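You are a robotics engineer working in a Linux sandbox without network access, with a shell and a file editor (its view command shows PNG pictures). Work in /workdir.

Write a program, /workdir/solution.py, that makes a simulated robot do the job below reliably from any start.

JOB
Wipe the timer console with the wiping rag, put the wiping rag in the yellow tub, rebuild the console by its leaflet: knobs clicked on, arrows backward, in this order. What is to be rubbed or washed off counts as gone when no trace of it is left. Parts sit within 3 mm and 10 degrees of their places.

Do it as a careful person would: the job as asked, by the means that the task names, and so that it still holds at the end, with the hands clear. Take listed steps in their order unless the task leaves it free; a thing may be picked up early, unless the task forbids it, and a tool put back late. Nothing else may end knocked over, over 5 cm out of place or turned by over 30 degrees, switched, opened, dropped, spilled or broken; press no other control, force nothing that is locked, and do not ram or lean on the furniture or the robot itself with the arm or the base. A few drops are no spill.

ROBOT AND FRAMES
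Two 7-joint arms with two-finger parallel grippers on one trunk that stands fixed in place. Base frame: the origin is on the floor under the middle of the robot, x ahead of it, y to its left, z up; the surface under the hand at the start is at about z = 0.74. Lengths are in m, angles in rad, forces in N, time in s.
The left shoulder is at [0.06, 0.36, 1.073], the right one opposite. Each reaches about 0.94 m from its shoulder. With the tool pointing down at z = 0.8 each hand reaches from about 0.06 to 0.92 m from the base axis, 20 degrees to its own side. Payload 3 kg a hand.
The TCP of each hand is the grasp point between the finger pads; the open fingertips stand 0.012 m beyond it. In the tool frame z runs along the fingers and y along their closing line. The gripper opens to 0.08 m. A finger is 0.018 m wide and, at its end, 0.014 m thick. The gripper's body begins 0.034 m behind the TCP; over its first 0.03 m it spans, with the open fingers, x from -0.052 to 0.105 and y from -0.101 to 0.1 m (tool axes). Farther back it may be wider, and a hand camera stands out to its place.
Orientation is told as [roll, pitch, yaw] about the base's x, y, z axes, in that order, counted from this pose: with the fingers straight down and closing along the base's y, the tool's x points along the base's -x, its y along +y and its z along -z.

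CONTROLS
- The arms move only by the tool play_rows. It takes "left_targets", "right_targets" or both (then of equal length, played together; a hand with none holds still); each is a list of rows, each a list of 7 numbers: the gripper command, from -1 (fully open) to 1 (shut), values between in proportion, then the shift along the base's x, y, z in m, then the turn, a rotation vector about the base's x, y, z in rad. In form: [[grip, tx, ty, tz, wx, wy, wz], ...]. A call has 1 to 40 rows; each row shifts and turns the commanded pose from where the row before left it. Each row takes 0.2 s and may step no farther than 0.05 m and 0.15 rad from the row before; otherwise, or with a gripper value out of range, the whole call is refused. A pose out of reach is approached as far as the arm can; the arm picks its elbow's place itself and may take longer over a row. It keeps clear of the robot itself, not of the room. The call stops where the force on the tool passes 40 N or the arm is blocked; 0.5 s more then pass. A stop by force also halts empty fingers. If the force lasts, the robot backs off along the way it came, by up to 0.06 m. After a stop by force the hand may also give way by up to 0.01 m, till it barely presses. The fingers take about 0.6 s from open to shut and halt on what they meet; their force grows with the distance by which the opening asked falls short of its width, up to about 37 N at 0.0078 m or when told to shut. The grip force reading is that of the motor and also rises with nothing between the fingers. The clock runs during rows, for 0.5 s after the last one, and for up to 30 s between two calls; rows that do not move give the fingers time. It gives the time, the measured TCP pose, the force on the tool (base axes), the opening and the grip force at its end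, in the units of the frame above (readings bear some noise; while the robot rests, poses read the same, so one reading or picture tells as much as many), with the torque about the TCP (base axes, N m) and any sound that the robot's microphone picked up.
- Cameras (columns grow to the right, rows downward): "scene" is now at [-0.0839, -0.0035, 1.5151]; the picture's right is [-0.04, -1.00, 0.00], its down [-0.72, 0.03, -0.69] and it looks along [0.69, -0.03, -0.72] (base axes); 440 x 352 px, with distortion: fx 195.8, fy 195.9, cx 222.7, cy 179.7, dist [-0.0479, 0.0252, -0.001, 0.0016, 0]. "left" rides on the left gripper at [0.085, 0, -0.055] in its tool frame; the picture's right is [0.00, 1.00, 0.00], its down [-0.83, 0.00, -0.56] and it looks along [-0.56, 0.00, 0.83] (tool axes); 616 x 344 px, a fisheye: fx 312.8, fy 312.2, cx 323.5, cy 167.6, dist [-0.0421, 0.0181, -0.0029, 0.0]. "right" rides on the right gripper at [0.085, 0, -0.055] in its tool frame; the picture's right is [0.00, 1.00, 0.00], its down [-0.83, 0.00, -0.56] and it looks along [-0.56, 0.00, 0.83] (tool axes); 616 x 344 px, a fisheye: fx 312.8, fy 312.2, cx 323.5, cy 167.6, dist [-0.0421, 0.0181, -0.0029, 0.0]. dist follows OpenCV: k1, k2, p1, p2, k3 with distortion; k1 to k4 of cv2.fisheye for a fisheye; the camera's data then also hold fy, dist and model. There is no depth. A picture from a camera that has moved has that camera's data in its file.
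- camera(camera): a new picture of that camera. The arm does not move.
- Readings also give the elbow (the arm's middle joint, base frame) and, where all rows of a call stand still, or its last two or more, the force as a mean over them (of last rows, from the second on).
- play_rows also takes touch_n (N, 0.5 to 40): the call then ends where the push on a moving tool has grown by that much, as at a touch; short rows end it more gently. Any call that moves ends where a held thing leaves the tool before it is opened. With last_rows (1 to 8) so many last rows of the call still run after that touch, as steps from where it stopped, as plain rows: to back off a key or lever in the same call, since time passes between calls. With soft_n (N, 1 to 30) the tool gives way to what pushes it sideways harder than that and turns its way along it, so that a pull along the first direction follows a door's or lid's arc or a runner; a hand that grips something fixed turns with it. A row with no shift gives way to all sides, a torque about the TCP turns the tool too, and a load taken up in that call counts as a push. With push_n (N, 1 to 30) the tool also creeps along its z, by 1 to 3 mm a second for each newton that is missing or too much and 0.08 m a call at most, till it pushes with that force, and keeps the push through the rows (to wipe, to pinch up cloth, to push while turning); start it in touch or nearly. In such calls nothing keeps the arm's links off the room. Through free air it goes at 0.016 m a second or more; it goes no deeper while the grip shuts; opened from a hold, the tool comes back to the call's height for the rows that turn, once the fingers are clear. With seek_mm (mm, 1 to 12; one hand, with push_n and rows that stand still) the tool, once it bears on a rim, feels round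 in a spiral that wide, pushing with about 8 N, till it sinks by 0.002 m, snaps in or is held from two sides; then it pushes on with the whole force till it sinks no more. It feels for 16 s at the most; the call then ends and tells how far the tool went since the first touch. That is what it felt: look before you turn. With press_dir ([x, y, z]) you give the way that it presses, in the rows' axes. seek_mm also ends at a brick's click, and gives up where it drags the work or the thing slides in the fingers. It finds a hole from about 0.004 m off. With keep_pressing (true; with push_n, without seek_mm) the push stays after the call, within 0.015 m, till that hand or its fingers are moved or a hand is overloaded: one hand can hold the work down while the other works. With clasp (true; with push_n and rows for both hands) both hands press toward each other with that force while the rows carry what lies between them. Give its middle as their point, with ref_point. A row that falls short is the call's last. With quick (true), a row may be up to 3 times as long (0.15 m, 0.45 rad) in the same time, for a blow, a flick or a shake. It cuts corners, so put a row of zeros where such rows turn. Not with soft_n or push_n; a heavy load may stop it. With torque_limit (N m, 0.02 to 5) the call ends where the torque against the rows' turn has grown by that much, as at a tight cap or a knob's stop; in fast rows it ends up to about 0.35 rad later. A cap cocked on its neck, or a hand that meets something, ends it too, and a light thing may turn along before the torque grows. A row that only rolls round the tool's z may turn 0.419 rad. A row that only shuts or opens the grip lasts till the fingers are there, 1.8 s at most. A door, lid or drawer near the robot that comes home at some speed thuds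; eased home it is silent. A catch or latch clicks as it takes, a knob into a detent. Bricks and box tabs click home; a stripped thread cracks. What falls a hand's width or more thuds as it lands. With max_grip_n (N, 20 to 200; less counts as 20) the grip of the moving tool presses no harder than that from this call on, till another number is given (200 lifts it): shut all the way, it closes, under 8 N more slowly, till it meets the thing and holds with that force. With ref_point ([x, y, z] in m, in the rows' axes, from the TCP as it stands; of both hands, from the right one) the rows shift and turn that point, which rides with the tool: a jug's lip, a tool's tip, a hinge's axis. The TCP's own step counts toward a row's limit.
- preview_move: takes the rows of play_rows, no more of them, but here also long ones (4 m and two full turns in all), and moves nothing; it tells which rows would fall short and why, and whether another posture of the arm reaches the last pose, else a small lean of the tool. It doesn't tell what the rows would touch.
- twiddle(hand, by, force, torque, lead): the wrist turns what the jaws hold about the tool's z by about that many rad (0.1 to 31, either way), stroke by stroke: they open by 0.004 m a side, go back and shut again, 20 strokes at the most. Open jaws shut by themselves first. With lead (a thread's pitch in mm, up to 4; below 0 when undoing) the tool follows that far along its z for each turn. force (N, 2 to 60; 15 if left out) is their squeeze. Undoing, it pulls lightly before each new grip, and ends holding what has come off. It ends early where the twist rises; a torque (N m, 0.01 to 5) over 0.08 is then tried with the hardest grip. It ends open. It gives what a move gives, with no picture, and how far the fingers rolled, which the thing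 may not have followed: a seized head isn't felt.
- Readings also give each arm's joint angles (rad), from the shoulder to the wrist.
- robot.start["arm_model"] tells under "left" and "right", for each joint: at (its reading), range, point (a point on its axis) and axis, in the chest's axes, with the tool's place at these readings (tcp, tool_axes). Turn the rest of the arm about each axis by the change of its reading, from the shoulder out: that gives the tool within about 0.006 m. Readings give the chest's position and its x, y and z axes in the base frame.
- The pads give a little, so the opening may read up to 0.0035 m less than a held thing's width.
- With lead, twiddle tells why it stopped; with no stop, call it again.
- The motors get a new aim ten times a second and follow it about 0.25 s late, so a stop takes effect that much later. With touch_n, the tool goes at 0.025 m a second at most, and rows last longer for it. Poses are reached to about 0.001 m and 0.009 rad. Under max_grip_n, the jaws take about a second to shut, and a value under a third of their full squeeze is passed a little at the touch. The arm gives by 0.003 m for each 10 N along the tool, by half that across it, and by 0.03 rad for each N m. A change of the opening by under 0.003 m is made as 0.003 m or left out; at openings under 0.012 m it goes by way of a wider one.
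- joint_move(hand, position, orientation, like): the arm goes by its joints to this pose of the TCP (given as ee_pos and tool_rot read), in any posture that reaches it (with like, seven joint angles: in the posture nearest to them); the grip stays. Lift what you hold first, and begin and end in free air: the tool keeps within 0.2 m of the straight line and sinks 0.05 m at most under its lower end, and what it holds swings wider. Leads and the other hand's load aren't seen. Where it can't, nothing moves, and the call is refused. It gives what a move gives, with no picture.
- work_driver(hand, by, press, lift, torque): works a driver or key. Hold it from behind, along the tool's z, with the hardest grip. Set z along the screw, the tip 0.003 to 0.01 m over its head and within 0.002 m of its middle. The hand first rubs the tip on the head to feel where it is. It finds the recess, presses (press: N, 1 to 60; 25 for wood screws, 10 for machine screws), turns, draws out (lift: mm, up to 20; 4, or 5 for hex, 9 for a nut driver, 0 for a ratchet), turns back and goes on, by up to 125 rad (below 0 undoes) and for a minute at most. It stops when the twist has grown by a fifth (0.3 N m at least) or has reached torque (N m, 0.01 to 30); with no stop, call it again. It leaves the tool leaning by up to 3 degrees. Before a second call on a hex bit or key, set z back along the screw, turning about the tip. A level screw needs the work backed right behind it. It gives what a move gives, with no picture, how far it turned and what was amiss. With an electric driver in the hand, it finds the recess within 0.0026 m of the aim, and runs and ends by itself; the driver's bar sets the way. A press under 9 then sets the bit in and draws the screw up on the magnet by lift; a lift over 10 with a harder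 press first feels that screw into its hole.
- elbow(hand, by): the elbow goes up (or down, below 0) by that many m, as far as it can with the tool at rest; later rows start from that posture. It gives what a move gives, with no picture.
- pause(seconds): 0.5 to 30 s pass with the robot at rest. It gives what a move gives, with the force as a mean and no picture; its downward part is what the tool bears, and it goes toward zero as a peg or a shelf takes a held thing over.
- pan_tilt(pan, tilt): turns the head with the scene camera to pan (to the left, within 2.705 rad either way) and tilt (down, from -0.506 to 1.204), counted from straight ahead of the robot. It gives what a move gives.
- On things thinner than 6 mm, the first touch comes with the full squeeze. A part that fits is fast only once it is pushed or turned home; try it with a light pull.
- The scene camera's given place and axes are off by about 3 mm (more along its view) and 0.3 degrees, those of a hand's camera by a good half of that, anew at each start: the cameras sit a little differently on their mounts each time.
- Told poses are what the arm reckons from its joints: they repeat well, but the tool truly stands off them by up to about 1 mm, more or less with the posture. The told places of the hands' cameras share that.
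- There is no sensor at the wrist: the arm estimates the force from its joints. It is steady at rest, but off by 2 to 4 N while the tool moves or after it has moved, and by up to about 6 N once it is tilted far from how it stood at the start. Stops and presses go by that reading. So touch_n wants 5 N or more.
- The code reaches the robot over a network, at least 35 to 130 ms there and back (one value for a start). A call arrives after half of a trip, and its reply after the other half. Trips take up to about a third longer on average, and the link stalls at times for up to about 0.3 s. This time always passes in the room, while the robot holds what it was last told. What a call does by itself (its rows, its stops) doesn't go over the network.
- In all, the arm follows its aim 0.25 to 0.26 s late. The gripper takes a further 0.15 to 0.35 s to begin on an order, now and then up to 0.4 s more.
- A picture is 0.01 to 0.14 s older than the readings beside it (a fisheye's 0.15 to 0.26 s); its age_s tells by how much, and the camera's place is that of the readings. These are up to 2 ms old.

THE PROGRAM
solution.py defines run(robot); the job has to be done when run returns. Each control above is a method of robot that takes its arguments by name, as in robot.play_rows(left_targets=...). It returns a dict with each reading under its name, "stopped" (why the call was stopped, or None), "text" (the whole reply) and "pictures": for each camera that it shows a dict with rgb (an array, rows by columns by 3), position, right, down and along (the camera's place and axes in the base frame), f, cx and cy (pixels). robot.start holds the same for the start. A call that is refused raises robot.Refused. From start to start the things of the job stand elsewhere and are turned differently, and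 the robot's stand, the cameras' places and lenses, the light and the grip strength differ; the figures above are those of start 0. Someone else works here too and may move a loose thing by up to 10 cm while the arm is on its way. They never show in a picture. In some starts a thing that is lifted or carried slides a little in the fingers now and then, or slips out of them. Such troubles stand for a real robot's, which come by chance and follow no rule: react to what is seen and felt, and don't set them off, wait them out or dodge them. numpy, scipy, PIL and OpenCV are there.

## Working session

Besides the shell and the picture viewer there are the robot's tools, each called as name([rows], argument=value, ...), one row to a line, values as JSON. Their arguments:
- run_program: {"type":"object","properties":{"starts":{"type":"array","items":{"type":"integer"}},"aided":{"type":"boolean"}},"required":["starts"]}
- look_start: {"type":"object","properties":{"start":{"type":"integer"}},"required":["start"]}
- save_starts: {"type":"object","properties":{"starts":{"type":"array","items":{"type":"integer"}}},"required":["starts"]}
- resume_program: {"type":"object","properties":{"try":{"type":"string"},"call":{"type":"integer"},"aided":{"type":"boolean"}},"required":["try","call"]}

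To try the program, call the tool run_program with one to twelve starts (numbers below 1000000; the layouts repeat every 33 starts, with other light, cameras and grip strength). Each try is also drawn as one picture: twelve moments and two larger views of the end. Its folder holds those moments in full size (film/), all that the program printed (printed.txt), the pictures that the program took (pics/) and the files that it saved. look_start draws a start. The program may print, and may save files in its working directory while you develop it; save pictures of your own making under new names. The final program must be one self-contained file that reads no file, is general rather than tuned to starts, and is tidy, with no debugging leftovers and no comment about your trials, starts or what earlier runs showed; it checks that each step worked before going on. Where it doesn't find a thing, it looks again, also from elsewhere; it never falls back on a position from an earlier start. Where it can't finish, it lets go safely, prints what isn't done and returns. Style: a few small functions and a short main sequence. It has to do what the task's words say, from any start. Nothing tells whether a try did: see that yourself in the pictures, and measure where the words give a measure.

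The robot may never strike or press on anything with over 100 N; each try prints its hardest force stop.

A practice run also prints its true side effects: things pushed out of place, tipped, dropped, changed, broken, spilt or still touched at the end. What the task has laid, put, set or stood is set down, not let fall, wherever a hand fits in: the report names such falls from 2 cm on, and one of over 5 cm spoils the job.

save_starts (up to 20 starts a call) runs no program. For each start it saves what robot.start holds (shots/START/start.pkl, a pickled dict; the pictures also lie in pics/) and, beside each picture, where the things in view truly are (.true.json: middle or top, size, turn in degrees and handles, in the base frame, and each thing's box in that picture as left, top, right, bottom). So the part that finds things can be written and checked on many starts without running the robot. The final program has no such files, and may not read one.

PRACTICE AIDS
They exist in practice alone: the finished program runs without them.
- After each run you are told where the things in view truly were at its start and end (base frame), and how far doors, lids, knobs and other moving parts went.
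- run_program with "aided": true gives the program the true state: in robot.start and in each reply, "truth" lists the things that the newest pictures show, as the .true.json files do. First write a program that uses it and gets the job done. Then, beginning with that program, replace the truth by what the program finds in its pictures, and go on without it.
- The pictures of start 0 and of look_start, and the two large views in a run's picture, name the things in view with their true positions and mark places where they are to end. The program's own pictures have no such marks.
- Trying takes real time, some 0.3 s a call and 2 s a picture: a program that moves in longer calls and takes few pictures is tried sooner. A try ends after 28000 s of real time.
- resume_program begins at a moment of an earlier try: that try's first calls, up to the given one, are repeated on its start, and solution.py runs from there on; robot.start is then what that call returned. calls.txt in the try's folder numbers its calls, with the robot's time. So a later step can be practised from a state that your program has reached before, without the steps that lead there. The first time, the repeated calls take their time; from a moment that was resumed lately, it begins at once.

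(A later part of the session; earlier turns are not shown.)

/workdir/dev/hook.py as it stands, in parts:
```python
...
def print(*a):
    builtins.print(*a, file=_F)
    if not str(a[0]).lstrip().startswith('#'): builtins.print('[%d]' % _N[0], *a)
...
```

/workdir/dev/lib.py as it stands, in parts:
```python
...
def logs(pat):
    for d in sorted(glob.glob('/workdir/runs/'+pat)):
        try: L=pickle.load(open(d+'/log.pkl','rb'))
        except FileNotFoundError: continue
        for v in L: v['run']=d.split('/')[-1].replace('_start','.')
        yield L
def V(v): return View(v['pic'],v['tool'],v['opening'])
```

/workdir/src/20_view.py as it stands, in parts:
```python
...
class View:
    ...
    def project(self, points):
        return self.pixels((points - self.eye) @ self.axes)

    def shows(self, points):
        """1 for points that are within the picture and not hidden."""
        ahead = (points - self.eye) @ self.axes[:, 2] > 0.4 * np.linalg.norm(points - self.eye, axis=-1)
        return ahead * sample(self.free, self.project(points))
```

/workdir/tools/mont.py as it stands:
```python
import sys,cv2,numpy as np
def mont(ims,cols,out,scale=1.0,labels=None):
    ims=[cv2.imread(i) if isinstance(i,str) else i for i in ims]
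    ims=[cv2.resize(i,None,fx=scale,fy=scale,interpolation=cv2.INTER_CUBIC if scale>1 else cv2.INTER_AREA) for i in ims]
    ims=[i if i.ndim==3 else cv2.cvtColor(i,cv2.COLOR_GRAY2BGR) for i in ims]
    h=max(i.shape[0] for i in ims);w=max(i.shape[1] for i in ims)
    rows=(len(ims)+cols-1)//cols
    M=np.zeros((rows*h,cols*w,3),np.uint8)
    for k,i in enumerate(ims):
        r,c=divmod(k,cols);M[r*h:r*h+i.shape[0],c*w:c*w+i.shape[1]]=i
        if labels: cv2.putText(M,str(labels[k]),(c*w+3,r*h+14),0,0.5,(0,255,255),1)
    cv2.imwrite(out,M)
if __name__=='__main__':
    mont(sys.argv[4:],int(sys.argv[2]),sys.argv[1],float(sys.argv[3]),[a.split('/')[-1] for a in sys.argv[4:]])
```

```bash
cd /workdir; cat src/70_bench.py src/80_wipe.py src/85_parts.py src/90_run.py
```

```text
class Bench:
    """The two arms, and what they know of the table."""
    LOOKOUTS = {"right": [(0.48, -0.2), (0.69, -0.45), (0.67, -0.15)], "left": [(0.68, 0.2), (0.5, 0.32)]}

    def __init__(self, robot):
        self.scene, self.arms = Scene(), [Arm(robot, name) for name in self.LOOKOUTS]
        self.variety = 0

    def other(self, arm):
        return self.arms[arm is self.arms[0]]

    def park(self, arm):
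        if not arm.holds:
            arm.travel(arm.rest, self.scene.obstacles())

    def go(self, arm, goal):
        self.park(self.other(arm))
        arm.travel(goal, self.scene.obstacles())

    def survey(self):
        """Look over the whole table, each time from somewhat different places."""
        for _ in range(3):
            views = []
            for arm in sorted(self.arms, key=lambda arm: -arm.distance(arm.rest)):
                for lookout in self.LOOKOUTS[arm.name]:
                    x, y, yaw = self.variety * RANDOM.uniform(-1, 1, 3) * [0.02, 0.04, 0.2]
                    self.go(arm, pose([lookout[0] + x, lookout[1] + y, 1.12], tool_axes(yaw, 0.25)))
                    views.append(arm.look())
            self.variety = 1
            if self.scene.survey(views):
                return
        raise Failed("the console, its board, its leaflet and the tub are not all to be seen")

    def choose(self, poses, costs, above=0.0, arms=None):
        """The arm and the index of the cheapest pose that it can come down to from above."""
        arms = arms or self.arms
        costs = np.array([cost + 0.3 * np.maximum(arm.strain(poses), arm.strain(raised(poses, above)))
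                          + 0.3 * np.minimum(arm.distance(poses), 0.6) + 0.03 * abs(arm.split(poses)[2])
                          for arm, cost in zip(arms, np.broadcast_to(costs, (len(arms), len(poses))))])
        for _ in range(10):
            which, index = np.unravel_index(costs.argmin(), costs.shape)
            if costs[which, index] == np.inf:
                break
            arm, goal = arms[which], poses[index]
            self.park(self.other(arm))
            if arm.can_follow(arm.route(raised(goal, above), self.scene.obstacles()) + [goal]):
                return arm, index
            costs[which, np.einsum("kij,ij->k", poses[:, :3, :3], goal[:3, :3]) > 2.9] = np.inf
        raise Failed("no arm gets there")

    def inspect(self, point, distance, unlike=()):
        """A picture of a point from about that distance: steeply from above, but from another side than those views."""
        axes = np.tile(tool_choices(15, range(-30, 36, 10), range(-30, 31, 15)), (2, 1, 1))
        farther = np.repeat([0, 0.06], len(axes) // 2)
        poses = pose(point - axes @ CAMERA - (distance + farther)[:, None] * (axes @ SIGHT), axes)
        room = -self.scene.obstacles().lift(poses, np.concatenate(hand_points(0.08)))
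        costs = angle(axes @ SIGHT, -UP) + lean_of(poses) + 5 * farther + unless(room > 0.02)
        for view in unlike:
            costs += 4 * np.maximum(0.55 - angle(axes @ SIGHT, view.axes[:, 2]), 0)
        arm, index = self.choose(poses, costs + 0.15 * RANDOM.random(len(poses)), arms=[a for a in self.arms if not a.holds])
        self.go(arm, poses[index])
        return arm.look()


# ---------------------------------------------------------------- wiping

def rag_poses(scene, points):
    """For each way of leaning the tool, its poses at the points, and what that way costs."""
    poses = pose(np.reshape(points, (-1, 3)), tool_choices(15, (-15, -8, 0, 8, 15), (-10, 0, 10))[:, None])
    body = hand_points(0.08)[1]
    room = -scene.obstacles(clothes=False).lift(poses, body).max(1)
    rubbed = np.maximum(scene.clothes.lift(poses, body).max(1), 0)
    return poses, 2 * lean_of(poses[:, 0]) + 20 * rubbed + 20 * np.maximum(0.02 - room, 0) + unless(room > 0.003)


def can_work(scene, arm, points):
    poses, costs = rag_poses(scene, points)
    return (costs + arm.strain(poses).max(1)).min() < np.inf


def hover_with_rag(bench, points, above, arms=None, extra=0):
    """Bring a hand over the first of the points, turned so that it reaches them all. Gives it and its pose there."""
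    arms = arms or bench.arms
    poses, costs = rag_poses(bench.scene, points)
    costs = np.array([costs + 0.5 * arm.strain(poses).max(1) for arm in arms]) + np.reshape(extra, (-1, 1))
    arm, index = bench.choose(poses[:, 0], costs, above, arms)
    bench.go(arm, raised(poses[index, 0], above))
    return arm, poses[index, 0]


def rag_middle(scene):
    if scene.rag is None:
        raise Failed("the rag is not to be seen")
    depth = blur(depth_within(scene.rag), 8)
    middle = Heights.XY[np.unravel_index(depth.argmax(), depth.shape)]
    return at_height(middle, scene.heights().at(middle) + 0.024)


def pick_rag(bench, points):
    """Take the rag by its middle, if may be with an arm that can work at the points."""
    scene = bench.scene
    unfit = [3 * (not can_work(scene, arm, points)) for arm in bench.arms]
    for _ in range(4):
        expected = rag_middle(scene)
        arm, goal = hover_with_rag(bench, expected, 0.11, extra=unfit)
        scene.rag = find_rag([arm.look()], scene.heights())
        if np.linalg.norm(rag_middle(scene) - expected) < 0.02:
            break
    goal = pose(rag_middle(scene), goal[:3, :3])
    arm.glide(raised(goal, 0.035), 0.02)
    if arm.lower(raised(goal, -0.012), 6) > 0.03:
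        raise Failed("something is in the way over the rag")
    arm.grip("rag", np.eye(4), 0.0015, 0.05)
    return arm


def lay_rag(bench, arm, point):
    _, goal = hover_with_rag(bench, point, 0.17, [arm])
    arm.glide(raised(goal, 0.04), 0.015)
    arm.lower(goal, 6)
    arm.release()
    bench.scene.rag = np.linalg.norm(Heights.XY - point[:2], axis=-1) < 0.05


def hold_rag(bench, points):
    """The arm that has the rag and can work at the points. The arms pass the rag on by way of the table."""
    for _ in range(3):
        arm = next((arm for arm in bench.arms if arm.holds), None) or pick_rag(bench, points)
        if can_work(bench.scene, arm, points):
            return arm
        lay_rag(bench, arm, bench.scene.free_place() + 0.025 * UP)
    raise Failed("no arm gets the rag there")


def strokes():
    """The corners of a path to and fro over the console's open end, lengthwise and then across it."""
    first, last, half = OPEN_END
    along = np.stack(np.meshgrid([first + 0.003, last], np.linspace(-0.9 * half, 0.9 * half, 6)), -1)
    across = np.stack(np.meshgrid(np.linspace(first + 0.006, last - 0.006, 7), [half, -half], indexing="ij"), -1)
    for lanes in (along, across):
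        lanes[1::2] = lanes[1::2, ::-1].copy()
    return at_height(np.r_[along.reshape(-1, 2), across.reshape(-1, 2)], 0.016)


def rub(bench):
    """Rub the rag over the whole open end. Gives the arm that holds it."""
    corners = place(bench.scene.console, strokes())
    arm = hold_rag(bench, corners)
    _, goal = hover_with_rag(bench, np.r_[[corners.mean(0)], corners], 0.17, [arm])
    arm.glide(raised(goal, 0.03), 0.015)
    if not 0.001 < arm.lower(raised(goal, -0.012), 6) < 0.035:
        raise Failed("the rag does not bear on the console")
    ends = [arm.pose, *pose(corners + arm.pose[:3, 3] - goal[:3, 3], goal[:3, :3])]
    stopped = arm.follow([arm.pose] * 2 + [p for a, b in zip(ends, ends[1:]) for p in arm.line(a, b, 0.013)],
                         push_n=6, press_dir=[0, 0, -1])
    arm.check_hold()
    if stopped:
        raise Failed("the rag caught on something")
    return arm


def is_clean(bench, middle):
    """Glare can pass for dust, so a patch counts as dusty only if it looks so from three sides."""
    views, dust = [], True
    while len(views) < 3 and np.any(dust):
        views.append(bench.inspect(middle, 0.2, views))
        bench.scene.sight_console(views[-1])
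        dust &= find_dust(views[-1], bench.scene.console)
    bench.scene.tub = newest(find_tub(views), bench.scene.tub)
    return not dust.any()


def wipe(bench):
    """Wipe the console till the other hand's camera sees no dust on it."""
    for _ in range(3):
        arm = rub(bench)
        middle = place(bench.scene.console, strokes()).mean(0)
        bench.go(arm, pose([0.62, middle[1] + 0.38 * arm.side, 1.05], DOWN))
        if is_clean(bench, middle):
            return
    raise Failed("dust is left on the console")


def stow(bench):
    """Lay the rag in the tub, and see that all of it is inside."""
    scene = bench.scene
    arm = hold_rag(bench, at_height(scene.tub[:2, 3], TABLE + 0.038))
    hover_with_rag(bench, at_height(scene.tub[:2, 3], TABLE + 0.038), 0.2, [arm])
    scene.sight_tub(arm.look())
    lay_rag(bench, arm, at_height(scene.tub[:2, 3], TABLE + 0.038))
    bench.survey()
    if scene.rag is None or (scene.rag & ~scene.over_tub(0.005)).sum() > 0.03 * scene.rag.sum():
        raise Failed("the rag is not all in the tub")


# ---------------------------------------------------------------- dials and knobs

# Ways to take a part: its axis that the jaws close along (None: anywhere across its disc), its width there,
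# the jaws' opening, how far they may have to twist it, and the tool's angles to its axis, from and to.
KNOB_GRIPS = [(0, 0.0112, 0.026, 0.12, 0, 1.75), (0, 0.0112, 0.044, 0.55, 0, 1.75),
              (1, 0.030, 0.046, 0.2, 0, 1.75), (None, 0.032, 0.048, 0, 1.6, 3.2)]
DIAL_GRIPS = [(None, 0.054, 0.066, 0, 0, 3.2), (None, 0.054, 0.076, 0, 0, 3.2)]
HOVER = 0.05


def grasps(scene, kind, part, grip):
    """Tool poses round a part, its poses in the hand once the jaws have squared it, and the cost of each."""
    axis, width, opening, twist, least, most = grip
    axes = yawed(np.arctan2(part[1, axis or 0], part[0, axis or 0])) @ tool_choices(7.5, (-25, -18, -10, 0, 10, 20, 30, 40, 45), range(-20, 21, 10))
    own = np.swapaxes(axes, 1, 2) @ part[:3, :3]
    line = [0, 1, 0] - own[:, 1:2, 2] * own[:, :, 2] if axis is None else own[:, :, axis] * np.copysign(1, own[:, 1:2, axis])
    line /= np.linalg.norm(line, axis=1, keepdims=True) + 1e-9
    squared = between(line, np.array([0, 1, 0])) @ own
    sine, _, cosine = (squared[:, :, 2] * [1, 1, -1]).T
    depth = (0.012 * abs(cosine) + 0.009 * abs(sine) - 0.003) * (np.sign(cosine) if axis is None else 1)
    held = pose(-depth[:, None] * squared[:, :, 2], squared)
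    tools = pose(part[:3, 3] - np.einsum("kij,kj->ki", axes, held[:, :3, 3]), axes)

    heights, (fingers, body) = scene.obstacles(part[:3, 3], clothes=False), hand_points(opening)
    rise = np.maximum.reduce([heights.lift(tools, fingers) + 0.001, heights.lift(tools, body) + 0.005, 0 * depth])
    tools, held[:, :3, 3] = raised(tools, rise), held[:, :3, 3] - rise[:, None] * axes[:, 2]
    slant, skew = np.arctan2(sine, cosine), angle(line, np.array([0, 1, 0]))
    allowed = (least <= abs(slant)) & (abs(slant) <= most) & (abs(line[:, 2]) < 0.3) & (rise < 0.007)
    costs = (0.8 * lean_of(tools) + 0.8 * skew + 2 * abs(line[:, 2]) + 200 * rise + 0.002 / (opening - width)
             + 0.4 * (axis == 1) + 20 * np.maximum(scene.clothes.lift(tools, np.r_[fingers, body]), 0)
             + 20 * np.maximum(heights.lift(tools, body) + 0.015, 0)
             + 2 * abs(slant - np.clip(slant, -0.45, 0.85)) + 3 * abs(slant - np.clip(slant, -1.3, 1.7)))
    return tools, held, costs + unless(allowed & (axis is None or abs(line[:, 0]) < twist))


def seating_effort(arm, held, seat):
    """How hard it is for the arm to seat parts that it holds like this; above 1 it had better not."""
    tools = seat @ np.linalg.inv(held)
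    return np.maximum.reduce([lean_of(tools) / 0.3, arm.strain(tools), arm.strain(raised(tools, HOVER))])


def find(bench, kind):
    """The pose of a loose part of that kind."""
    spots = bench.scene.spots[kind]
    while spots:
        part = bench.scene.locate(kind, bench.inspect(spots[0], 0.17), spots[0])
        if part is not None:
            return part
        spots.pop(0)
    raise Failed(f"no loose {NAMES[kind]} is to be seen")


def hover_over(bench, kind, part, seat):
    """Bring a hand over the part, turned for the best grasp. Gives the arm, the grasp, the part's pose in it, the grip."""
    grips = KNOB_GRIPS if kind == "knob" else DIAL_GRIPS
    bench.scene.note(kind, part[:3, 3])
    tools, held, costs = (np.concatenate(column) for column in zip(*(grasps(bench.scene, kind, part, grip) for grip in grips)))
    efforts = np.array([seating_effort(arm, held, seat) for arm in bench.arms])
    arm, index = bench.choose(tools, costs + np.where(efforts < 0.75, 0.5 * efforts, 0.9), HOVER)
    bench.go(arm, raised(tools[index], HOVER))
    return arm, tools[index], held[index], grips[index * len(grips) // len(tools)]


def pick(bench, kind, seat):
    """Take a part, once a look from just above shows it where it was. Gives the arm that holds it."""
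    part = find(bench, kind)
    for _ in range(5):
        before, arm = part, hover_over(bench, kind, part, seat)[0]
        part = bench.scene.locate(kind, arm.look(), before[:3, 3], before)
        if part is None:
            part = find(bench, kind)
        if np.linalg.norm((part - before)[:3, 3]) < 0.007:
            break
    else:
        raise Failed(f"the {NAMES[kind]} does not stay in its place")
    arm, tool, held, (_, width, opening, *_) = hover_over(bench, kind, part, seat)
    arm.jaws(opening)
    arm.glide(raised(tool, 0.03), 0.02)
    if arm.lower(tool) > 0.003:
        raise Failed(f"a finger met something at the {NAMES[kind]}")
    arm.grip(kind, held, width - 0.004, width + 0.003)
    bench.scene.spots[kind].pop(0)
    return arm


def set_down(bench, arm):
    """Stand the held part where there is room, as upright as may be. On the console the hand can lean farther."""
    scene, kind, heights = bench.scene, arm.holds, bench.scene.obstacles()
    places = np.r_[[scene.free_place()], place(scene.console, [(-0.17, y, 0) for y in (-0.02, 0.02)])]
    axes = tool_choices(15, range(-60, 81, 5))
    tools = pose(places[:, None] - axes @ arm.held[:3, 3], axes).reshape(-1, 4, 4)
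    tools = raised(tools, heights.lift(tools, place(arm.held, SHAPES[kind].body)))
    fingers, body = hand_points(arm.width + 0.014)
    tilt, high = angle(tools[:, :3, :3] @ arm.held[:3, 2], UP), np.arange(len(tools)) >= len(axes)
    clear = (heights.lift(tools, fingers) < 0.003) & (heights.lift(tools, body) < -0.006)
    costs = 2 * tilt + 0.2 * lean_of(tools) + 0.8 * high + unless(clear & (~high | (tilt < 0.7)))
    goal = tools[bench.choose(tools, costs, HOVER, [arm])[1]]
    bench.go(arm, raised(goal, HOVER))
    arm.glide(raised(goal, 0.015), 0.02)
    arm.lower(raised(goal, -0.006), 6)
    spot = (arm.pose @ arm.held)[:3, 3]
    arm.release()
    scene.spots[kind].insert(0, spot)


def aim(bench, arm, boss):
    """Hold the part over its seat and measure both in one picture. Gives the tool's pose for the seated part, or None."""
    scene, kind = bench.scene, arm.holds
    for _ in range(4):
        if seating_effort(arm, arm.held, scene.seat(kind, boss)) > 1:
            return None
        bench.go(arm, raised(scene.seat(kind, boss) @ np.linalg.inv(arm.held), 0.06))
        view = arm.look()
        scene.sight_console(view)
        arm.held = in_hand(kind, view, arm.held)
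        goal = scene.seat(kind, boss) @ np.linalg.inv(arm.held)
        if arm.distance(raised(goal, 0.06)) < 0.012:
            return goal
    return None


def push_home(arm):
    arm.glide(raised(arm.pose, -0.02), 0.001, touch_n=30)


def push_on(arm, goal):
    """Lower the held part onto its boss or shaft, feeling for it if need be, and push a knob home. Tells whether it is on."""
    snaps = arm.snaps
    arm.glide(raised(goal, 0.022), 0.02)
    arm.lower(raised(goal, -0.004), 7)
    for least, options in ((0.003, {}), (0.006, {"seek_mm": 4})):
        if arm.pose[2, 3] > goal[2, 3] + least and arm.snaps == snaps:
            arm.stay(8, push_n=9, press_dir=[0, 0, -1], **options)
    arm.check_hold()
    is_down = arm.pose[2, 3] < goal[2, 3] + 0.0045
    if arm.holds != "knob":
        return is_down
    if is_down and arm.snaps == snaps:
        push_home(arm)
        if arm.snaps == snaps and arm.is_fast():
            push_home(arm)
            return True
    return arm.snaps > snaps


def is_seated(scene, kind, boss, view):
    """Whether the picture shows the part within 3 mm and 10 degrees of its place."""
    scene.sight_console(view)
    seat = scene.seat(kind, boss)
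    seeds = seat @ pose([0, 0, 0], yawed(np.arange(0, 2 * np.pi, np.pi / 18)))
    found, score = fit(SHAPES[kind], view, seeds, (0.001, 0.001, 0), (0, 0, 0.05), ((3, 4, 4), (2, 2, 5), (1.2, 1, 12)))
    error = np.linalg.inv(seat) @ found
    return (score > 0.04 and np.linalg.norm(error[:3, 3]) < 0.003
            and abs(np.arctan2(error[1, 0], error[0, 0])) < np.radians(10))


def put_on(bench, arm, boss):
    """Seat the held part and let go of it. Tells whether that came about."""
    for _ in range(3):
        goal = aim(bench, arm, boss)
        if goal is None:
            break
        if push_on(arm, goal):
            arm.release()
            return True
        arm.glide(raised(arm.pose, 0.02), 0.005)
    return False


def mount(bench, kind, boss):
    """Put a dial or a knob in its place. One that cannot go on as it was taken is stood down and taken anew."""
    scene = bench.scene
    scene.spots[kind].sort(key=lambda spot: np.linalg.norm((spot - scene.seat(kind, boss)[:3, 3])[:2]) > 0.03)
    for _ in range(5):
        arm = pick(bench, kind, scene.seat(kind, boss))
        if put_on(bench, arm, boss):
            break
        set_down(bench, arm)
    else:
        raise Failed(f"the {NAMES[kind]} does not go on")
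    mounted, views = scene.knobs if kind == "knob" else scene.dials, [arm.look()]
    mounted.append(boss)
    while not is_seated(scene, kind, boss, views[-1]):
        if len(views) == 3:
            mounted.remove(boss)
            raise Failed(f"the {NAMES[kind]} does not sit right")
        views.append(bench.inspect(scene.seat(kind, boss)[:3, 3], 0.16, views))


# ---------------------------------------------------------------- the job

def let_go(bench):
    """Put down whatever the hands hold, and open them."""
    for arm in bench.arms:
        try:
            arm.check_hold()
            if arm.holds == "rag":
                lay_rag(bench, arm, bench.scene.free_place() + 0.025 * UP)
            elif arm.holds:
                set_down(bench, arm)
        except Failed:
            if arm.width > 0.001:
                arm.lower(pose([*arm.pose[:2, 3], TABLE], arm.pose[:3, :3]))
        if arm.opening < 0.08:
            arm.release()


def attempt(bench, step, *arguments):
    """Do a step; after a mishap look over the table and begin it anew. Tells whether it is done."""
    for number in range(5):
        try:
            if number:
                bench.survey()
            step(bench, *arguments)
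            return True
        except Failed as trouble:
            print(f"{step.__name__}: {trouble}")
            let_go(bench)
    return False


def run(robot):
    bench = Bench(robot)
    steps = {"looking over the table": (Bench.survey,), "wiping the console": (wipe,), "the rag in the tub": (stow,),
             **{f"the {boss} dial": (mount, boss, boss) for boss in BOSSES},
             **{f"the knob on the {boss} dial": (mount, "knob", boss) for boss in BOSSES}}
    left = list(steps)
    while left and attempt(bench, *steps[left[0]]):
        left.pop(0)
    for arm in bench.arms:
        attempt(bench, Bench.park, arm)
    print("Not done: " + ", ".join(left) if left else "Done.")
```

```bash
cd /workdir; cat dev/hook.py dev/lg.sh dev/show.py dev/sum.py; cat dev/lib.py; ls runs/ runs/017_start107; dev/lg.sh 017_start107 38 130 150 | cut -c1-170
```

```text
# ======================= development hook (not part of the final program)
import pickle, time, builtins
_F = open('log.txt', 'w', buffering=1)
def print(*a):
    builtins.print(*a, file=_F)
    if not str(a[0]).lstrip().startswith('#'): builtins.print('[%d]' % _N[0], *a)
_T, _LOG, _N = {}, [], [0]
_SC = []
def _truth(name, near):
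    c = [t for t in _T.get('now', []) if t['name'] == name and 'centre' in t]
    return min(c, key=lambda t: np.linalg.norm(np.array(t['centre']) - near[:3])) if c else None
def _yaw(P): return np.degrees(np.arctan2(P[1, 0], P[0, 0]))
def _cmp(kind, P):
    if P is None: return 'None'
    o = '%s yaw %.0f tilt %.0f' % (np.round(P[:3, 3], 3).tolist(), _yaw(P), np.degrees(angle(P[:3, 2], UP)))
    t = _truth({'knob': 'timer knob', 'console': 'timer console'}.get(kind, kind + ' dial'), P[:3, 3])
    if t:
        e = P[:3, 3] - t['centre'] - (np.array([0, 0, .007]) if kind == 'console' else 0)
        o += ' | err %s yaw %.0f truetilt %s' % (np.round(e * 1000, 1).tolist(), (_yaw(P) - t['yaw'] + 180) % 360 - 180, t['tilt'])
    return o
class _Robot:
    def __init__(s, r): s.r, s.start, s.Refused = r, r.start, r.Refused
    def __getattr__(s, name):
        def call(**k):
            out = getattr(s.r, name)(**k); _N[0] += 1
            if name == 'camera': _T['now'] = out.get('truth') or []; _T['pic'] = out['pictures'][k['camera']]
            if name == 'preview_move' and 'every row is in reach' not in out['text']: print(' #%d preview:' % _N[0], out['text'][:260].replace('\n', ' '))
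            if name == 'play_rows':
                h = 'left' if 'left_targets' in k else 'right'
                extra = [l[:150] for l in out['text'].split('\n') if not l.startswith(('left', 'right', 'chest', 'head', 't:', 'stopped', 'stops so far'))]
                opts = {a: b for a, b in k.items() if 'targets' not in a and a != 'press_dir'}
                if opts or out['stopped'] or extra:
                    print(' #%d t%.0f' % (_N[0], out['t']), h[0], opts, out[h + '_ee_pos'], 'F', out[h + '_force'], 'w', out[h + '_grip_width'], (out['stopped'] or '').split('): ')[-1].replace('the force on the tool changed by as much as was asked', 'TOUCH').split('; the comm')[0][:130], *extra)
                _T['elbow'] = min(_T.get('elbow', 9), out[h + '_elbow'][2])
            return out
        return call
def _wrap(owner, name, show):
    f = owner[name] if isinstance(owner, dict) else getattr(owner, name)
    def g(*a, **k):
        n = len(_SC); r = f(*a, **k); show(r, _SC[n:], *a, **k); return r
    g.__name__ = name
    owner.__setitem__(name, g) if isinstance(owner, dict) else setattr(owner, name, g)
def _tool(P):
    A = P[:3, :3] @ DOWN; y, r, p = Rotation.from_matrix(A).as_euler('ZXY', degrees=True)
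    return '%s yaw %.0f pitch %.0f roll %.0f' % (np.round(P[:3, 3], 4).tolist(), y, p, r)
_G = globals()
_wrap(_G, 'fit', lambda r, s, *a, **k: _SC.append(round(float(r[1]), 3)))
_wrap(Arm, 'look', lambda r, s, arm: _LOG.append(dict(n=_N[0], hand=arm.name, pic=_T['pic'], truth=_T['now'], tool=arm.pose, opening=arm.width, holds=arm.holds, held=arm.held)))
_wrap(Scene, 'locate', lambda r, s, S, kind, v, near, before=None: (print('#%d locate' % _N[0], kind, s, _cmp(kind, r)), _LOG[-1].update(locate=(kind, near, r), before=before, scene=(S.console, list(S.dials), list(S.knobs)))))
_wrap(Scene, 'sight_console', lambda r, s, S, v: (print('#%d console' % _N[0], s, _cmp('console', S.console)), _LOG[-1].update(console=S.console, dials=list(S.dials), knobs=list(S.knobs))))
_wrap(Scene, 'survey', lambda r, s, S, v: (print('#%d survey' % _N[0], r, _cmp('console', S.console), {k: [np.round(p[:2], 2).tolist() for p in q] for k, q in S.spots.items()}), _LOG[-1].update(survey=(list(S.dials), list(S.knobs)))))
_wrap(_G, 'in_hand', lambda r, s, kind, v, held: _LOG[-1].update(inhand=r) or print('#%d in_hand' % _N[0], kind, s, 'moved', np.round((r - held)[:3, 3] * 1000, 1).tolist(), _cmp(kind, v.tool @ r)))
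_wrap(_G, 'is_seated', lambda r, s, S, kind, boss, v: _LOG[-1].update(seated=(kind, boss)) or print('#%d seated' % _N[0], kind, boss, r, s, _cmp(kind, S.seat(kind, boss))))
_wrap(Arm, 'grip', lambda r, s, arm, kind, held, *a: print('#%d GRIP' % _N[0], arm.name, kind, _tool(arm.pose), 'w', arm.width, 'slant %.0f' % np.degrees(np.arctan2(held[0, 2], -held[2, 2]))))
_wrap(_G, 'set_down', lambda r, s, b, arm: print('#%d SET DOWN' % _N[0], _tool(arm.pose), 'tilt %.0f' % np.degrees(angle((arm.pose @ arm.held)[:3, 2], UP))))
_wrap(_G, 'aim', lambda r, s, b, arm, boss: print('#%d aim' % _N[0], boss, None if r is None else _tool(r)))
_wrap(_G, 'find_dust', lambda r, s, *a: (print('#%d dusty' % _N[0], r.sum()), _LOG[-1].update(dust=r)))
_wrap(_G, 'find_tub', lambda r, s, v: print('#%d tub' % _N[0], s, None if r is None else np.round(r[:2, 3], 3)))
_wrap(Scene, 'sight_tub', lambda r, s, S, v: print('#%d sight_tub' % _N[0], s, np.round(S.tub[:2, 3], 3), [t['centre'] for t in _T['now'] if t['name'] == 'yellow tub']))
_run = run
def _main(robot): _run(robot)
def run(robot):
    try: _main(_Robot(robot))
    finally:
        print('calls', _N[0], 'pictures', len(_LOG), 'lowest elbow', _T.get('elbow'), 'cpu %.0f' % time.process_time())
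        pickle.dump(_LOG, open('log.pkl', 'wb'))
#!/bin/sh
# compact log: lg.sh RUN FROM TO
sed 's/the right tool went since the first touch//; s/the left tool went since the first touch//; s/it sank and bears again, or is held from two sides/SANK/; s/(the readings are from after the stop)//' /workdir/runs/$1/log.txt | awk -v a=${2:-0} -v b=${3:-9999} '{n=$1; sub("#","",n); if (n+0>=a && n+0<=b || $1!~/^#/) print}' | cut -c1-${4:-200}
# usage: show.py RUNPAT n1 n2 ... : pictures with the fitted models
from lib import *
ims=[];lab=[]
for L in logs(sys.argv[1]):
    for v in L:
        if str(v['n']) not in sys.argv[2:]: continue
        w=V(v); sh=[];ps=[]
        if 'console' in v: sh.append(console_shape(v['dials'])); ps.append(v['console'])
        if v.get('locate') and v['locate'][2] is not None: sh.append(SHAPES[v['locate'][0]]); ps.append(v['locate'][2])
        if v['holds'] in SHAPES: sh.append(SHAPES[v['holds']]); ps.append(v['tool']@v.get('inhand',v['held']))
        ims.append(draw(w,sh,ps,None,2)); lab.append(f"{v['run']} #{v['n']}")
c=2 if len(ims)<=6 else 3
mont(ims,c,'/workdir/v/p.png',1.3/c,lab)
# short account of runs: anomalies and final errors
import sys,glob,re,pickle,numpy as np
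for d in sorted(glob.glob('/workdir/runs/'+sys.argv[1])):
    try: T=open(d+'/log.txt').read().splitlines()
    except FileNotFoundError: continue
    ev=[]
    for l in T:
        n=re.match(r'\s*#(\d+)',l); n=n.group(1) if n else ''
        if not n and not l.startswith(('Done','calls')): ev.append('!!'+l[:70])
        elif 'limit at' in l: ev.append(f'#{n} STOP'+re.search(r'at (\d+) N',l).group(1))
        elif 'SET DOWN' in l: ev.append(f'#{n} setdown'+l.split('tilt')[-1])
        elif 'seek_mm' in l: ev.append(f'#{n} seek'+('' if 'sank' in l else '?')+str([round(float(x)*1000) for x in re.findall(r'-?[\d.]+',l.split('touch: ')[-1].split(']')[0])[:3]]).replace(' ',''))
        elif 'locate' in l and l.endswith('None'): ev.append(f'#{n} none')
        elif 'preview' in l: ev.append(f'#{n} preview')
        elif 'seated' in l and 'False' in l: ev.append(f'#{n} unseated')
        elif 'GRIP' in l and 'rag' in l: ev.append(f'#{n} rag{l.split()[2][0]}'+l.split(' w ')[1].split()[0])
        elif 'dusty' in l: ev.append('d'+l.split()[-1])
        elif 'sight_tub' in l: ev.append('tub'+l.split()[2])
        elif 'in_hand' in l:
            m=np.array(eval(l.split('moved ')[1].split(']')[0]+']')); q=eval(l.split()[3])[0]
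            if np.linalg.norm(m)>4.5 or q<0.02: ev.append(f'#{n} slid{np.linalg.norm(m):.0f}(q{q})')
        elif 'locate' in l and 'err' in l:
            e=np.array(eval(l.split('err ')[1].split(']')[0]+']'))
            if np.linalg.norm(e)>4.5: ev.append(f'#{n} locerr{np.linalg.norm(e):.0f}')
        if 'heard' in l and 'snap' not in l: ev.append(f'#{n} '+l[l.index('heard'):][:30])
    print(d.split('/')[-1],'L%d'%(int(d.split('start')[-1])%33),' '.join(ev))
import sys,glob,pickle,time,types
sys.path.insert(0,'/workdir/tools')
from mont import mont
src=''.join(open(f).read() for f in sorted(glob.glob('/workdir/src/*.py')))
exec(compile(src,'solution','exec'),globals())
def dataset(pat='012_*'):
    for d in sorted(glob.glob('/workdir/runs/'+pat)):
        D=pickle.load(open(d+'/views.pkl','rb')); D['name']=d.split('start')[-1]
        for v in D['views']: v['view']=View(v['pic'],v['tool'],v['opening'])
        yield D
def draw(view,shape,P,half=None,zoom=3,centre=None):
    im=cv2.resize(np.uint8(np.clip(view.image[:,:,::-1]*255,0,255)),None,fx=zoom,fy=zoom,interpolation=cv2.INTER_CUBIC)
    for sh,p in (zip(shape,P) if isinstance(shape,list) else [(shape,P)]):
        w=sh.visible(view,p[None])[0]; uv=view.project(place(p,sh.points))
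        for q,k in zip(uv,w):
            if k>0.2*w.max()/2: cv2.circle(im,(int((q[0]+.5)*zoom),int((q[1]+.5)*zoom)),1,(255,0,255),-1)
    if half:
        c=((view.project(p[:3,3] if centre is None else centre)+.5)*zoom).astype(int); h=half*zoom
        im=np.pad(im,((h,h),(h,h),(0,0))); c=np.clip(c,0,[616*zoom,344*zoom]); im=im[c[1]:c[1]+2*h,c[0]:c[0]+2*h]
    return im[::-1,::-1].copy()
def yaw_of(P): return np.degrees(np.arctan2(P[1,0],P[0,0]))
def tilt_of(P): return np.degrees(angle(P[:3,2],UP))

_fit=fit; SCORES=[]
def fit(*a,**k):
    r=_fit(*a,**k); SCORES.append(round(float(r[1]),3)); return r
def tool_of(pic):
    A=np.stack([pic[k] for k in ('right','down','along')],1); M=np.array([[0,1,0],[-.829,0,-.559],[-.559,0,.829]]).T
    R=Rotation.from_matrix(A@M.T).as_matrix(); return pose(np.array(pic['position'])-R@[.085,0,-.055],R)
def logs(pat):
    for d in sorted(glob.glob('/workdir/runs/'+pat)):
        try: L=pickle.load(open(d+'/log.pkl','rb'))
        except FileNotFoundError: continue
        for v in L: v['run']=d.split('/')[-1].replace('_start','.')
        yield L
def V(v): return View(v['pic'],v['tool'],v['opening'])
runs/:
002_start1
004_start0
005_start0
006_start0
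007_start0
008_start0
009_start0
010_start0
011_start33
012_start38
012_start39
012_start50
012_start54
012_start58
012_start62
012_start64
012_start66
013_start44
014_start44
015_start33
015_start50
015_start62
015_start65
016_start83
016_start87
016_start91
016_start99
017_start100
017_start101
017_start102
017_start103
017_start106
017_start107
017_start108
017_start109

runs/017_start107:
calls.txt
film
film.png
log.pkl
log.txt
pics
printed.txt
solution.py
#38 sight_tub [0.068] [0.599 0.221] [[0.598, 0.222, 0.767]]
 #42 t96 l {'touch_n': 6} [0.5993, 0.2215, 0.7781] F [-1.2, 1.7, -0.2] w 0.0078 
#56 tub [0.095, 0.135, 0.176, 0.031, 0.152] [0.592 0.226]
#56 survey True [0.588, -0.199, 0.792] yaw -90 tilt 0 | err [-2.1, 0.5, 0.0] yaw 0 truetilt 0 {'red': [[0.76, -0.29]], 'green': [[0.78, 0.09]], 'blue'
stow: the rag is not all in the tub
#67 tub [0.17, 0.052, 0.173, 0.096, 0.156] [0.594 0.224]
#67 survey True [0.587, -0.199, 0.792] yaw -90 tilt 0 | err [-2.7, 0.6, 0.0] yaw 0 truetilt 0 {'red': [[0.76, -0.29]], 'green': [[0.78, 0.09]], 'blue'
 #81 t150 l {'touch_n': 6} [0.6503, 0.1643, 0.7625] F [-1.6, 1.9, 0.7] w 0.08 TOUCH
#82 GRIP left rag [0.6493, 0.1645, 0.7625] yaw -15 pitch -0 roll 0 w 0.0081 slant 180
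#85 sight_tub [0.022] [0.594 0.224] [[0.613, 0.318, 0.983]]
 #89 t162 l {'touch_n': 6} [0.5929, 0.2239, 0.778] F [0.6, 1.6, -1.4] w 0.0079 
#103 tub [0.158, 0.137, 0.177, 0.051, 0.115] [0.607 0.319]
#103 survey True [0.586, -0.201, 0.792] yaw -90 tilt 0 | err [-3.6, -0.9, 0.0] yaw 0 truetilt 0 {'red': [[0.76, -0.29]], 'green': [[0.78, 0.09]], 'blu
stow: the rag is not all in the tub
#114 tub [0.156, 0.053, 0.162, 0.133, 0.182] [0.611 0.314]
#114 survey True [0.588, -0.197, 0.792] yaw -90 tilt 0 | err [-2.4, 2.7, 0.0] yaw 0 truetilt 0 {'red': [[0.76, -0.29]], 'green': [[0.78, 0.09]], 'blue
 #119 t208 l {'touch_n': 6} [0.5943, 0.2518, 0.7651] F [-0.2, 0.9, 0.8] w 0.08 TOUCH
#120 GRIP left rag [0.5942, 0.2521, 0.7656] yaw -45 pitch 0 roll -9 w 0.0107 slant 180
#123 sight_tub [-0.006] [0.611 0.314] [[0.65, 0.392, 0.973]]
 #127 t221 l {'touch_n': 6} [0.6108, 0.3141, 0.7784] F [-0.5, 1.5, -2.6] w 0.0087 
stow: the rag is not all in the tub
Done.
calls 344 pictures 82 lowest elbow 1.1052 cpu 47
```

```bash
cd /workdir/dev; python3 - <<'E'
from lib import *
ims=[];lab=[]
for L in logs('017_*'):
    ks=[i for i,v in enumerate(L) if 'survey' in v]
    i=ks[1]
    # the view of that survey nearest the tub
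    best=None
    for v in L[i-4:i+1]:
        t=[t for t in v['truth'] if t['name']=='yellow tub']
        if not t: continue
        w=V(v); c=np.array(t[0]['centre']); d=np.linalg.norm(w.eye[:2]-c[:2])+ (0 if w.shows(c[None]).min()>0.5 else 1)
        if best is None or d<best[0]: best=(d,v,w,c)
    d,v,w,c=best
    print(v['run'],v['n'],c,[ (k,t[k]) for t in v['truth'] if 'rag' in t['name'] for k in t if k not in('box','name')])
    im=cv2.resize(v['pic']['rgb'][:,:,::-1],None,fx=3,fy=3,interpolation=cv2.INTER_CUBIC)
    p=((w.project(c)+.5)*3).astype(int); h=240
    im=np.pad(im,((h,h),(h,h),(0,0)))[p[1]:p[1]+2*h,p[0]:p[0]+2*h]
    ims.append(im[::-1,::-1].copy()); lab.append(f"{v['run']} #{v['n']}")
mont(ims,4,'/workdir/v/p.png',0.8,lab)
E
```

```text
017.100 44 [0.601 0.211 0.767] [('centre', [0.613, 0.218, 0.764]), ('corners', [[0.579, 0.158, 0.756], [0.648, 0.155, 0.752], [0.645, 0.278, 0.755], [0.573, 0.288, 0.749]]), ('top_z', 0.799), ('own_corners', [[0.65, 0.158, 0.745], [0.677, 0.233, 0.759], [0.626, 0.238, 0.745], [0.63, 0.216, 0.792]]), ('lies_open', 0.2), ('top', [0.601, 0.211, 0.744]), ('size', [0.164, 0.174]), ('yaw', -94.0)]
017.101 47 [0.643 0.17  0.767] [('centre', [0.639, 0.167, 0.762]), ('corners', [[0.583, 0.239, 0.757], [0.614, 0.108, 0.749], [0.706, 0.131, 0.745], [0.648, 0.245, 0.752]]), ('top_z', 0.791), ('own_corners', [[0.706, 0.131, 0.745], [0.702, 0.197, 0.764], [0.659, 0.192, 0.745], [0.654, 0.16, 0.777]]), ('lies_open', 0.23), ('top', [0.643, 0.17, 0.744]), ('size', [0.164, 0.174]), ('yaw', -94.0)]
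017.102 46 [0.659 0.265 0.767] [('centre', [0.661, 0.272, 0.762]), ('corners', [[0.602, 0.327, 0.751], [0.647, 0.21, 0.771], [0.718, 0.228, 0.757], [0.684, 0.341, 0.754]]), ('top_z', 0.794), ('own_corners', [[0.721, 0.241, 0.745], [0.728, 0.296, 0.76], [0.703, 0.296, 0.745], [0.679, 0.273, 0.783]]), ('lies_open', 0.22), ('top', [0.659, 0.265, 0.744]), ('size', [0.164, 0.174]), ('yaw', -89.0)]
017.103 44 [0.602 0.129 0.767] [('centre', [0.597, 0.142, 0.761]), ('corners', [[0.54, 0.221, 0.745], [0.601, 0.072, 0.757], [0.647, 0.099, 0.746], [0.623, 0.207, 0.75]]), ('top_z', 0.79), ('own_corners', [[0.653, 0.114, 0.748], [0.645, 0.184, 0.755], [0.609, 0.177, 0.745], [0.625, 0.143, 0.753]]), ('lies_open', 0.2), ('top', [0.602, 0.129, 0.744]), ('size', [0.164, 0.174]), ('yaw', -107.0)]
017.106 44 [0.642 0.277 0.767] [('centre', [0.653, 0.201, 0.986]), ('corners', [[0.586, 0.18, 0.906], [0.697, 0.15, 0.952], [0.729, 0.198, 0.956], [0.649, 0.256, 0.852]]), ('top_z', 1.13), ('own_corners', [[0.729, 0.198, 0.956], [0.659, 0.249, 0.84], [0.646, 0.176, 0.9], [0.635, 0.216, 1.096]]), ('lies_open', 0.14), ('top', [0.642, 0.277, 0.744]), ('size', [0.164, 0.174]), ('yaw', -91.0)]
017.107 47 [0.598 0.222 0.767] [('centre', [0.645, 0.173, 0.785]), ('corners', [[0.635, 0.245, 0.749], [0.61, 0.121, 0.795], [0.703, 0.115, 0.761], [0.686, 0.228, 0.796]]), ('top_z', 0.838), ('own_corners', [[0.703, 0.115, 0.761], [0.635, 0.245, 0.749], [0.651, 0.152, 0.75], [0.675, 0.203, 0.838]]), ('lies_open', 0.2), ('top', [0.598, 0.222, 0.744]), ('size', [0.164, 0.174]), ('yaw', -95.0)]
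017.108 43 [0.652 0.264 0.767] [('centre', [0.652, 0.271, 0.764]), ('corners', [[0.584, 0.326, 0.769], [0.646, 0.203, 0.759], [0.712, 0.231, 0.747], [0.662, 0.338, 0.753]]), ('top_z', 0.797), ('own_corners', [[0.712, 0.231, 0.747], [0.717, 0.3, 0.758], [0.691, 0.303, 0.745], [0.67, 0.277, 0.779]]), ('lies_open', 0.21), ('top', [0.652, 0.264, 0.744]), ('size', [0.164, 0.174]), ('yaw', -87.0)]
017.109 33 [0.705 0.176 0.767] [('centre', [0.467, -0.09, 0.758]), ('corners', [[0.441, -0.024, 0.755], [0.454, -0.163, 0.751], [0.53, -0.1, 0.756], [0.474, 0.009, 0.752]]), ('top_z', 0.792), ('own_corners', [[0.497, -0.143, 0.744], [0.53, -0.1, 0.756], [0.447, -0.077, 0.741], [0.487, -0.105, 0.751]]), ('lies_open', 0.17), ('top', [0.705, 0.176, 0.744]), ('size', [0.164, 0.174]), ('yaw', -79.0)]
```

View /workdir/v/p.png

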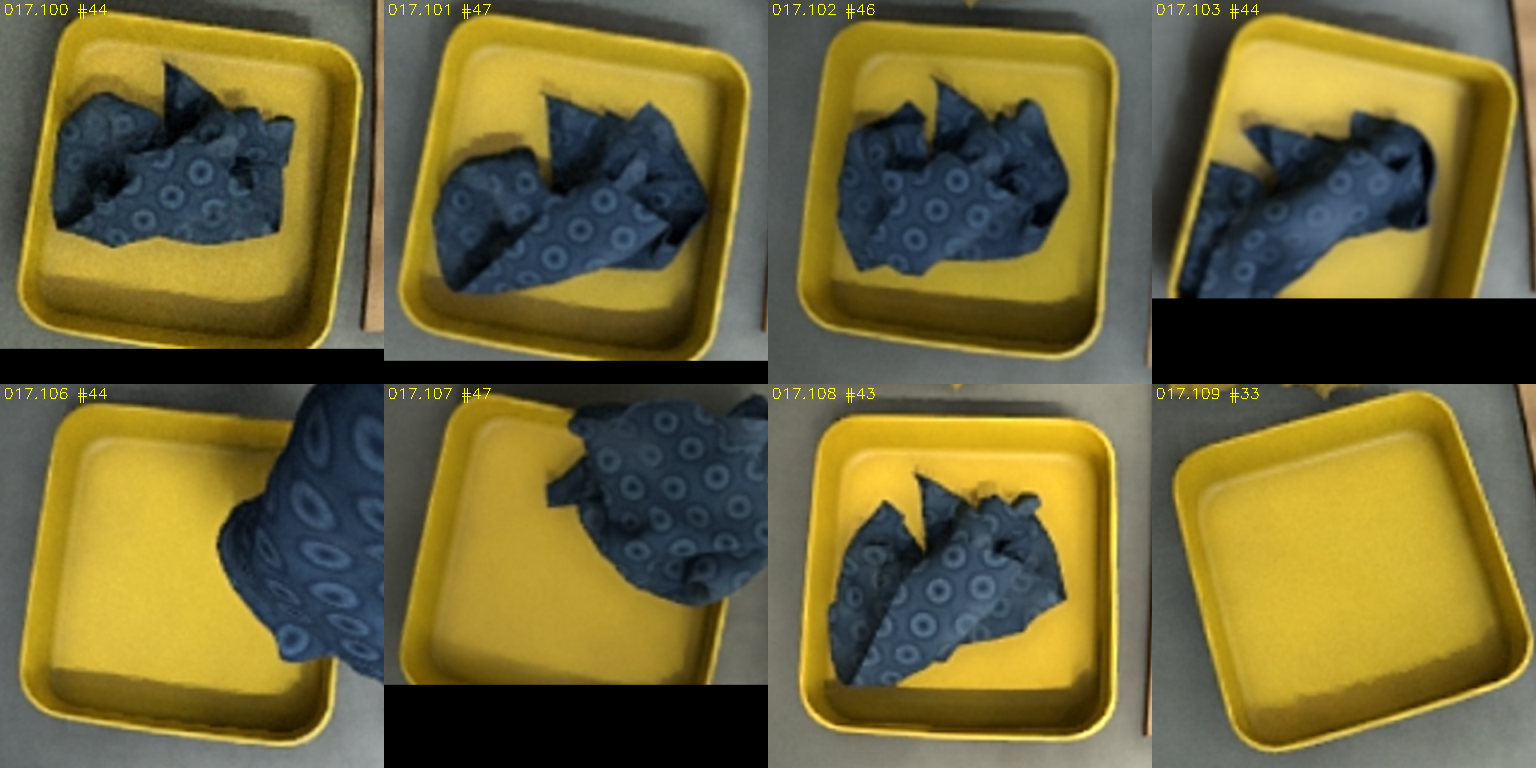

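```bash
cd /workdir/dev; python3 - <<'E'
from lib import *
ims=[];lab=[]
for L in logs('017_start10[67]'):
    for v in L:
        if 28<=v['n']<=57 and v['hand']=='left':
            ims.append(v['pic']['rgb'][::-1,::-1,::-1].copy()); lab.append(f"{v['run']} #{v['n']} w{v['opening']}")
            print(v['run'],v['n'],np.round(v['tool'][:3,3],3),[(t['centre'],t['top_z']) for t in v['truth'] if 'rag' in t['name']])
mont(ims,3,'/workdir/v/p.png',0.85,lab)
E
cd ..; sed -n 36,48p runs/017_start107/calls.txt | cut -c1-200; dev/lg.sh 017_start106 10 90 150 | cut -c1-170
```

```text
36 87.0 s preview_move
37 89.4 s play_rows
38 89.5 s camera
39 89.8 s preview_move
40 90.9 s play_rows
41 93.5 s play_rows
42 96.0 s play_rows
43 97.6 s play_rows
44 98.9 s play_rows
45 100.5 s play_rows
46 103.1 s play_rows
47 103.1 s camera
48 105.1 s play_rows
#12 tub [0.193, 0.23, 0.214, 0.065, 0.226] [0.643 0.277]
#12 survey True [0.638, -0.151, 0.792] yaw -90 tilt 0 | err [-2.0, -0.6, 0.0] yaw -0 truetilt 0 {'red': [[0.75, -0.3]], 'green': [[0.85, 0.18]], 'blue
 #18 t31 l {'touch_n': 6} [0.6822, 0.4658, 0.7563] F [-1.4, -2.5, 2.4] w 0.08 TOUCH
#19 GRIP left rag [0.6828, 0.4656, 0.7573] yaw -30 pitch -1 roll -1 w 0.0084 slant 180
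 #23 t43 l {'touch_n': 6} [0.6387, -0.0012, 0.8102] F [-1.3, -3.3, 3.5] w 0.008 TOUCH
 #24 t52 l {'push_n': 6} [0.6311, -0.0383, 0.8093] F [0.1, -1.9, 5.6] w 0.008 
 #25 t60 l {'push_n': 6} [0.6716, 0.0567, 0.8093] F [0.2, -1.5, 5.1] w 0.008 
 #26 t69 l {'push_n': 6} [0.6206, -0.0191, 0.8093] F [-0.9, -4.7, 5.7] w 0.008 
 #27 t74 l {'push_n': 6} [0.5945, -0.057, 0.8091] F [0.5, -3.3, 6.2] w 0.008 
#31 console [0.227] [0.64, -0.153, 0.792] yaw -90 tilt 0 | err [0.4, -2.9, 0.0] yaw -0 truetilt 0
#31 dusty 0
#31 tub [0.092] None
#35 sight_tub [0.066] [0.641 0.279] [[0.642, 0.277, 0.767]]
 #39 t94 l {'touch_n': 6} [0.6405, 0.278, 0.7777] F [-0.5, -1.7, 0.6] w 0.0078 
#53 tub [0.173, 0.118, 0.18, 0.022, 0.222] [0.638 0.277]
#53 survey True [0.638, -0.152, 0.792] yaw -90 tilt 0 | err [-2.3, -1.6, 0.0] yaw 0 truetilt 0 {'red': [[0.75, -0.3]], 'green': [[0.85, 0.18]], 'blue'
stow: the rag is not all in the tub
#64 tub [0.209, 0.062, 0.224, 0.241, 0.237] [0.641 0.278]
#64 survey True [0.638, -0.15, 0.792] yaw -90 tilt 0 | err [-2.3, 0.3, 0.0] yaw 0 truetilt 0 {'red': [[0.75, -0.3]], 'green': [[0.85, 0.18]], 'blue': 
 #69 t147 l {'touch_n': 6} [0.6687, 0.1325, 0.7665] F [-2.7, -2.1, 0.8] w 0.08 TOUCH
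#70 GRIP left rag [0.6693, 0.1326, 0.7665] yaw -90 pitch 0 roll 1 w 0.0068 slant 180
#73 sight_tub [0.083] [0.642 0.277] [[0.642, 0.277, 0.767]]
 #77 t160 l {'touch_n': 6} [0.6424, 0.2778, 0.778] F [1.0, -2.8, 2.1] w 0.0064 
mount: the blue dial slipped out of the hand
Done.
calls 242 pictures 56 lowest elbow 1.0769 cpu 34Traceback (most recent call last):
  File "<stdin>", line 7, in <module>
KeyError: 'centre'
```

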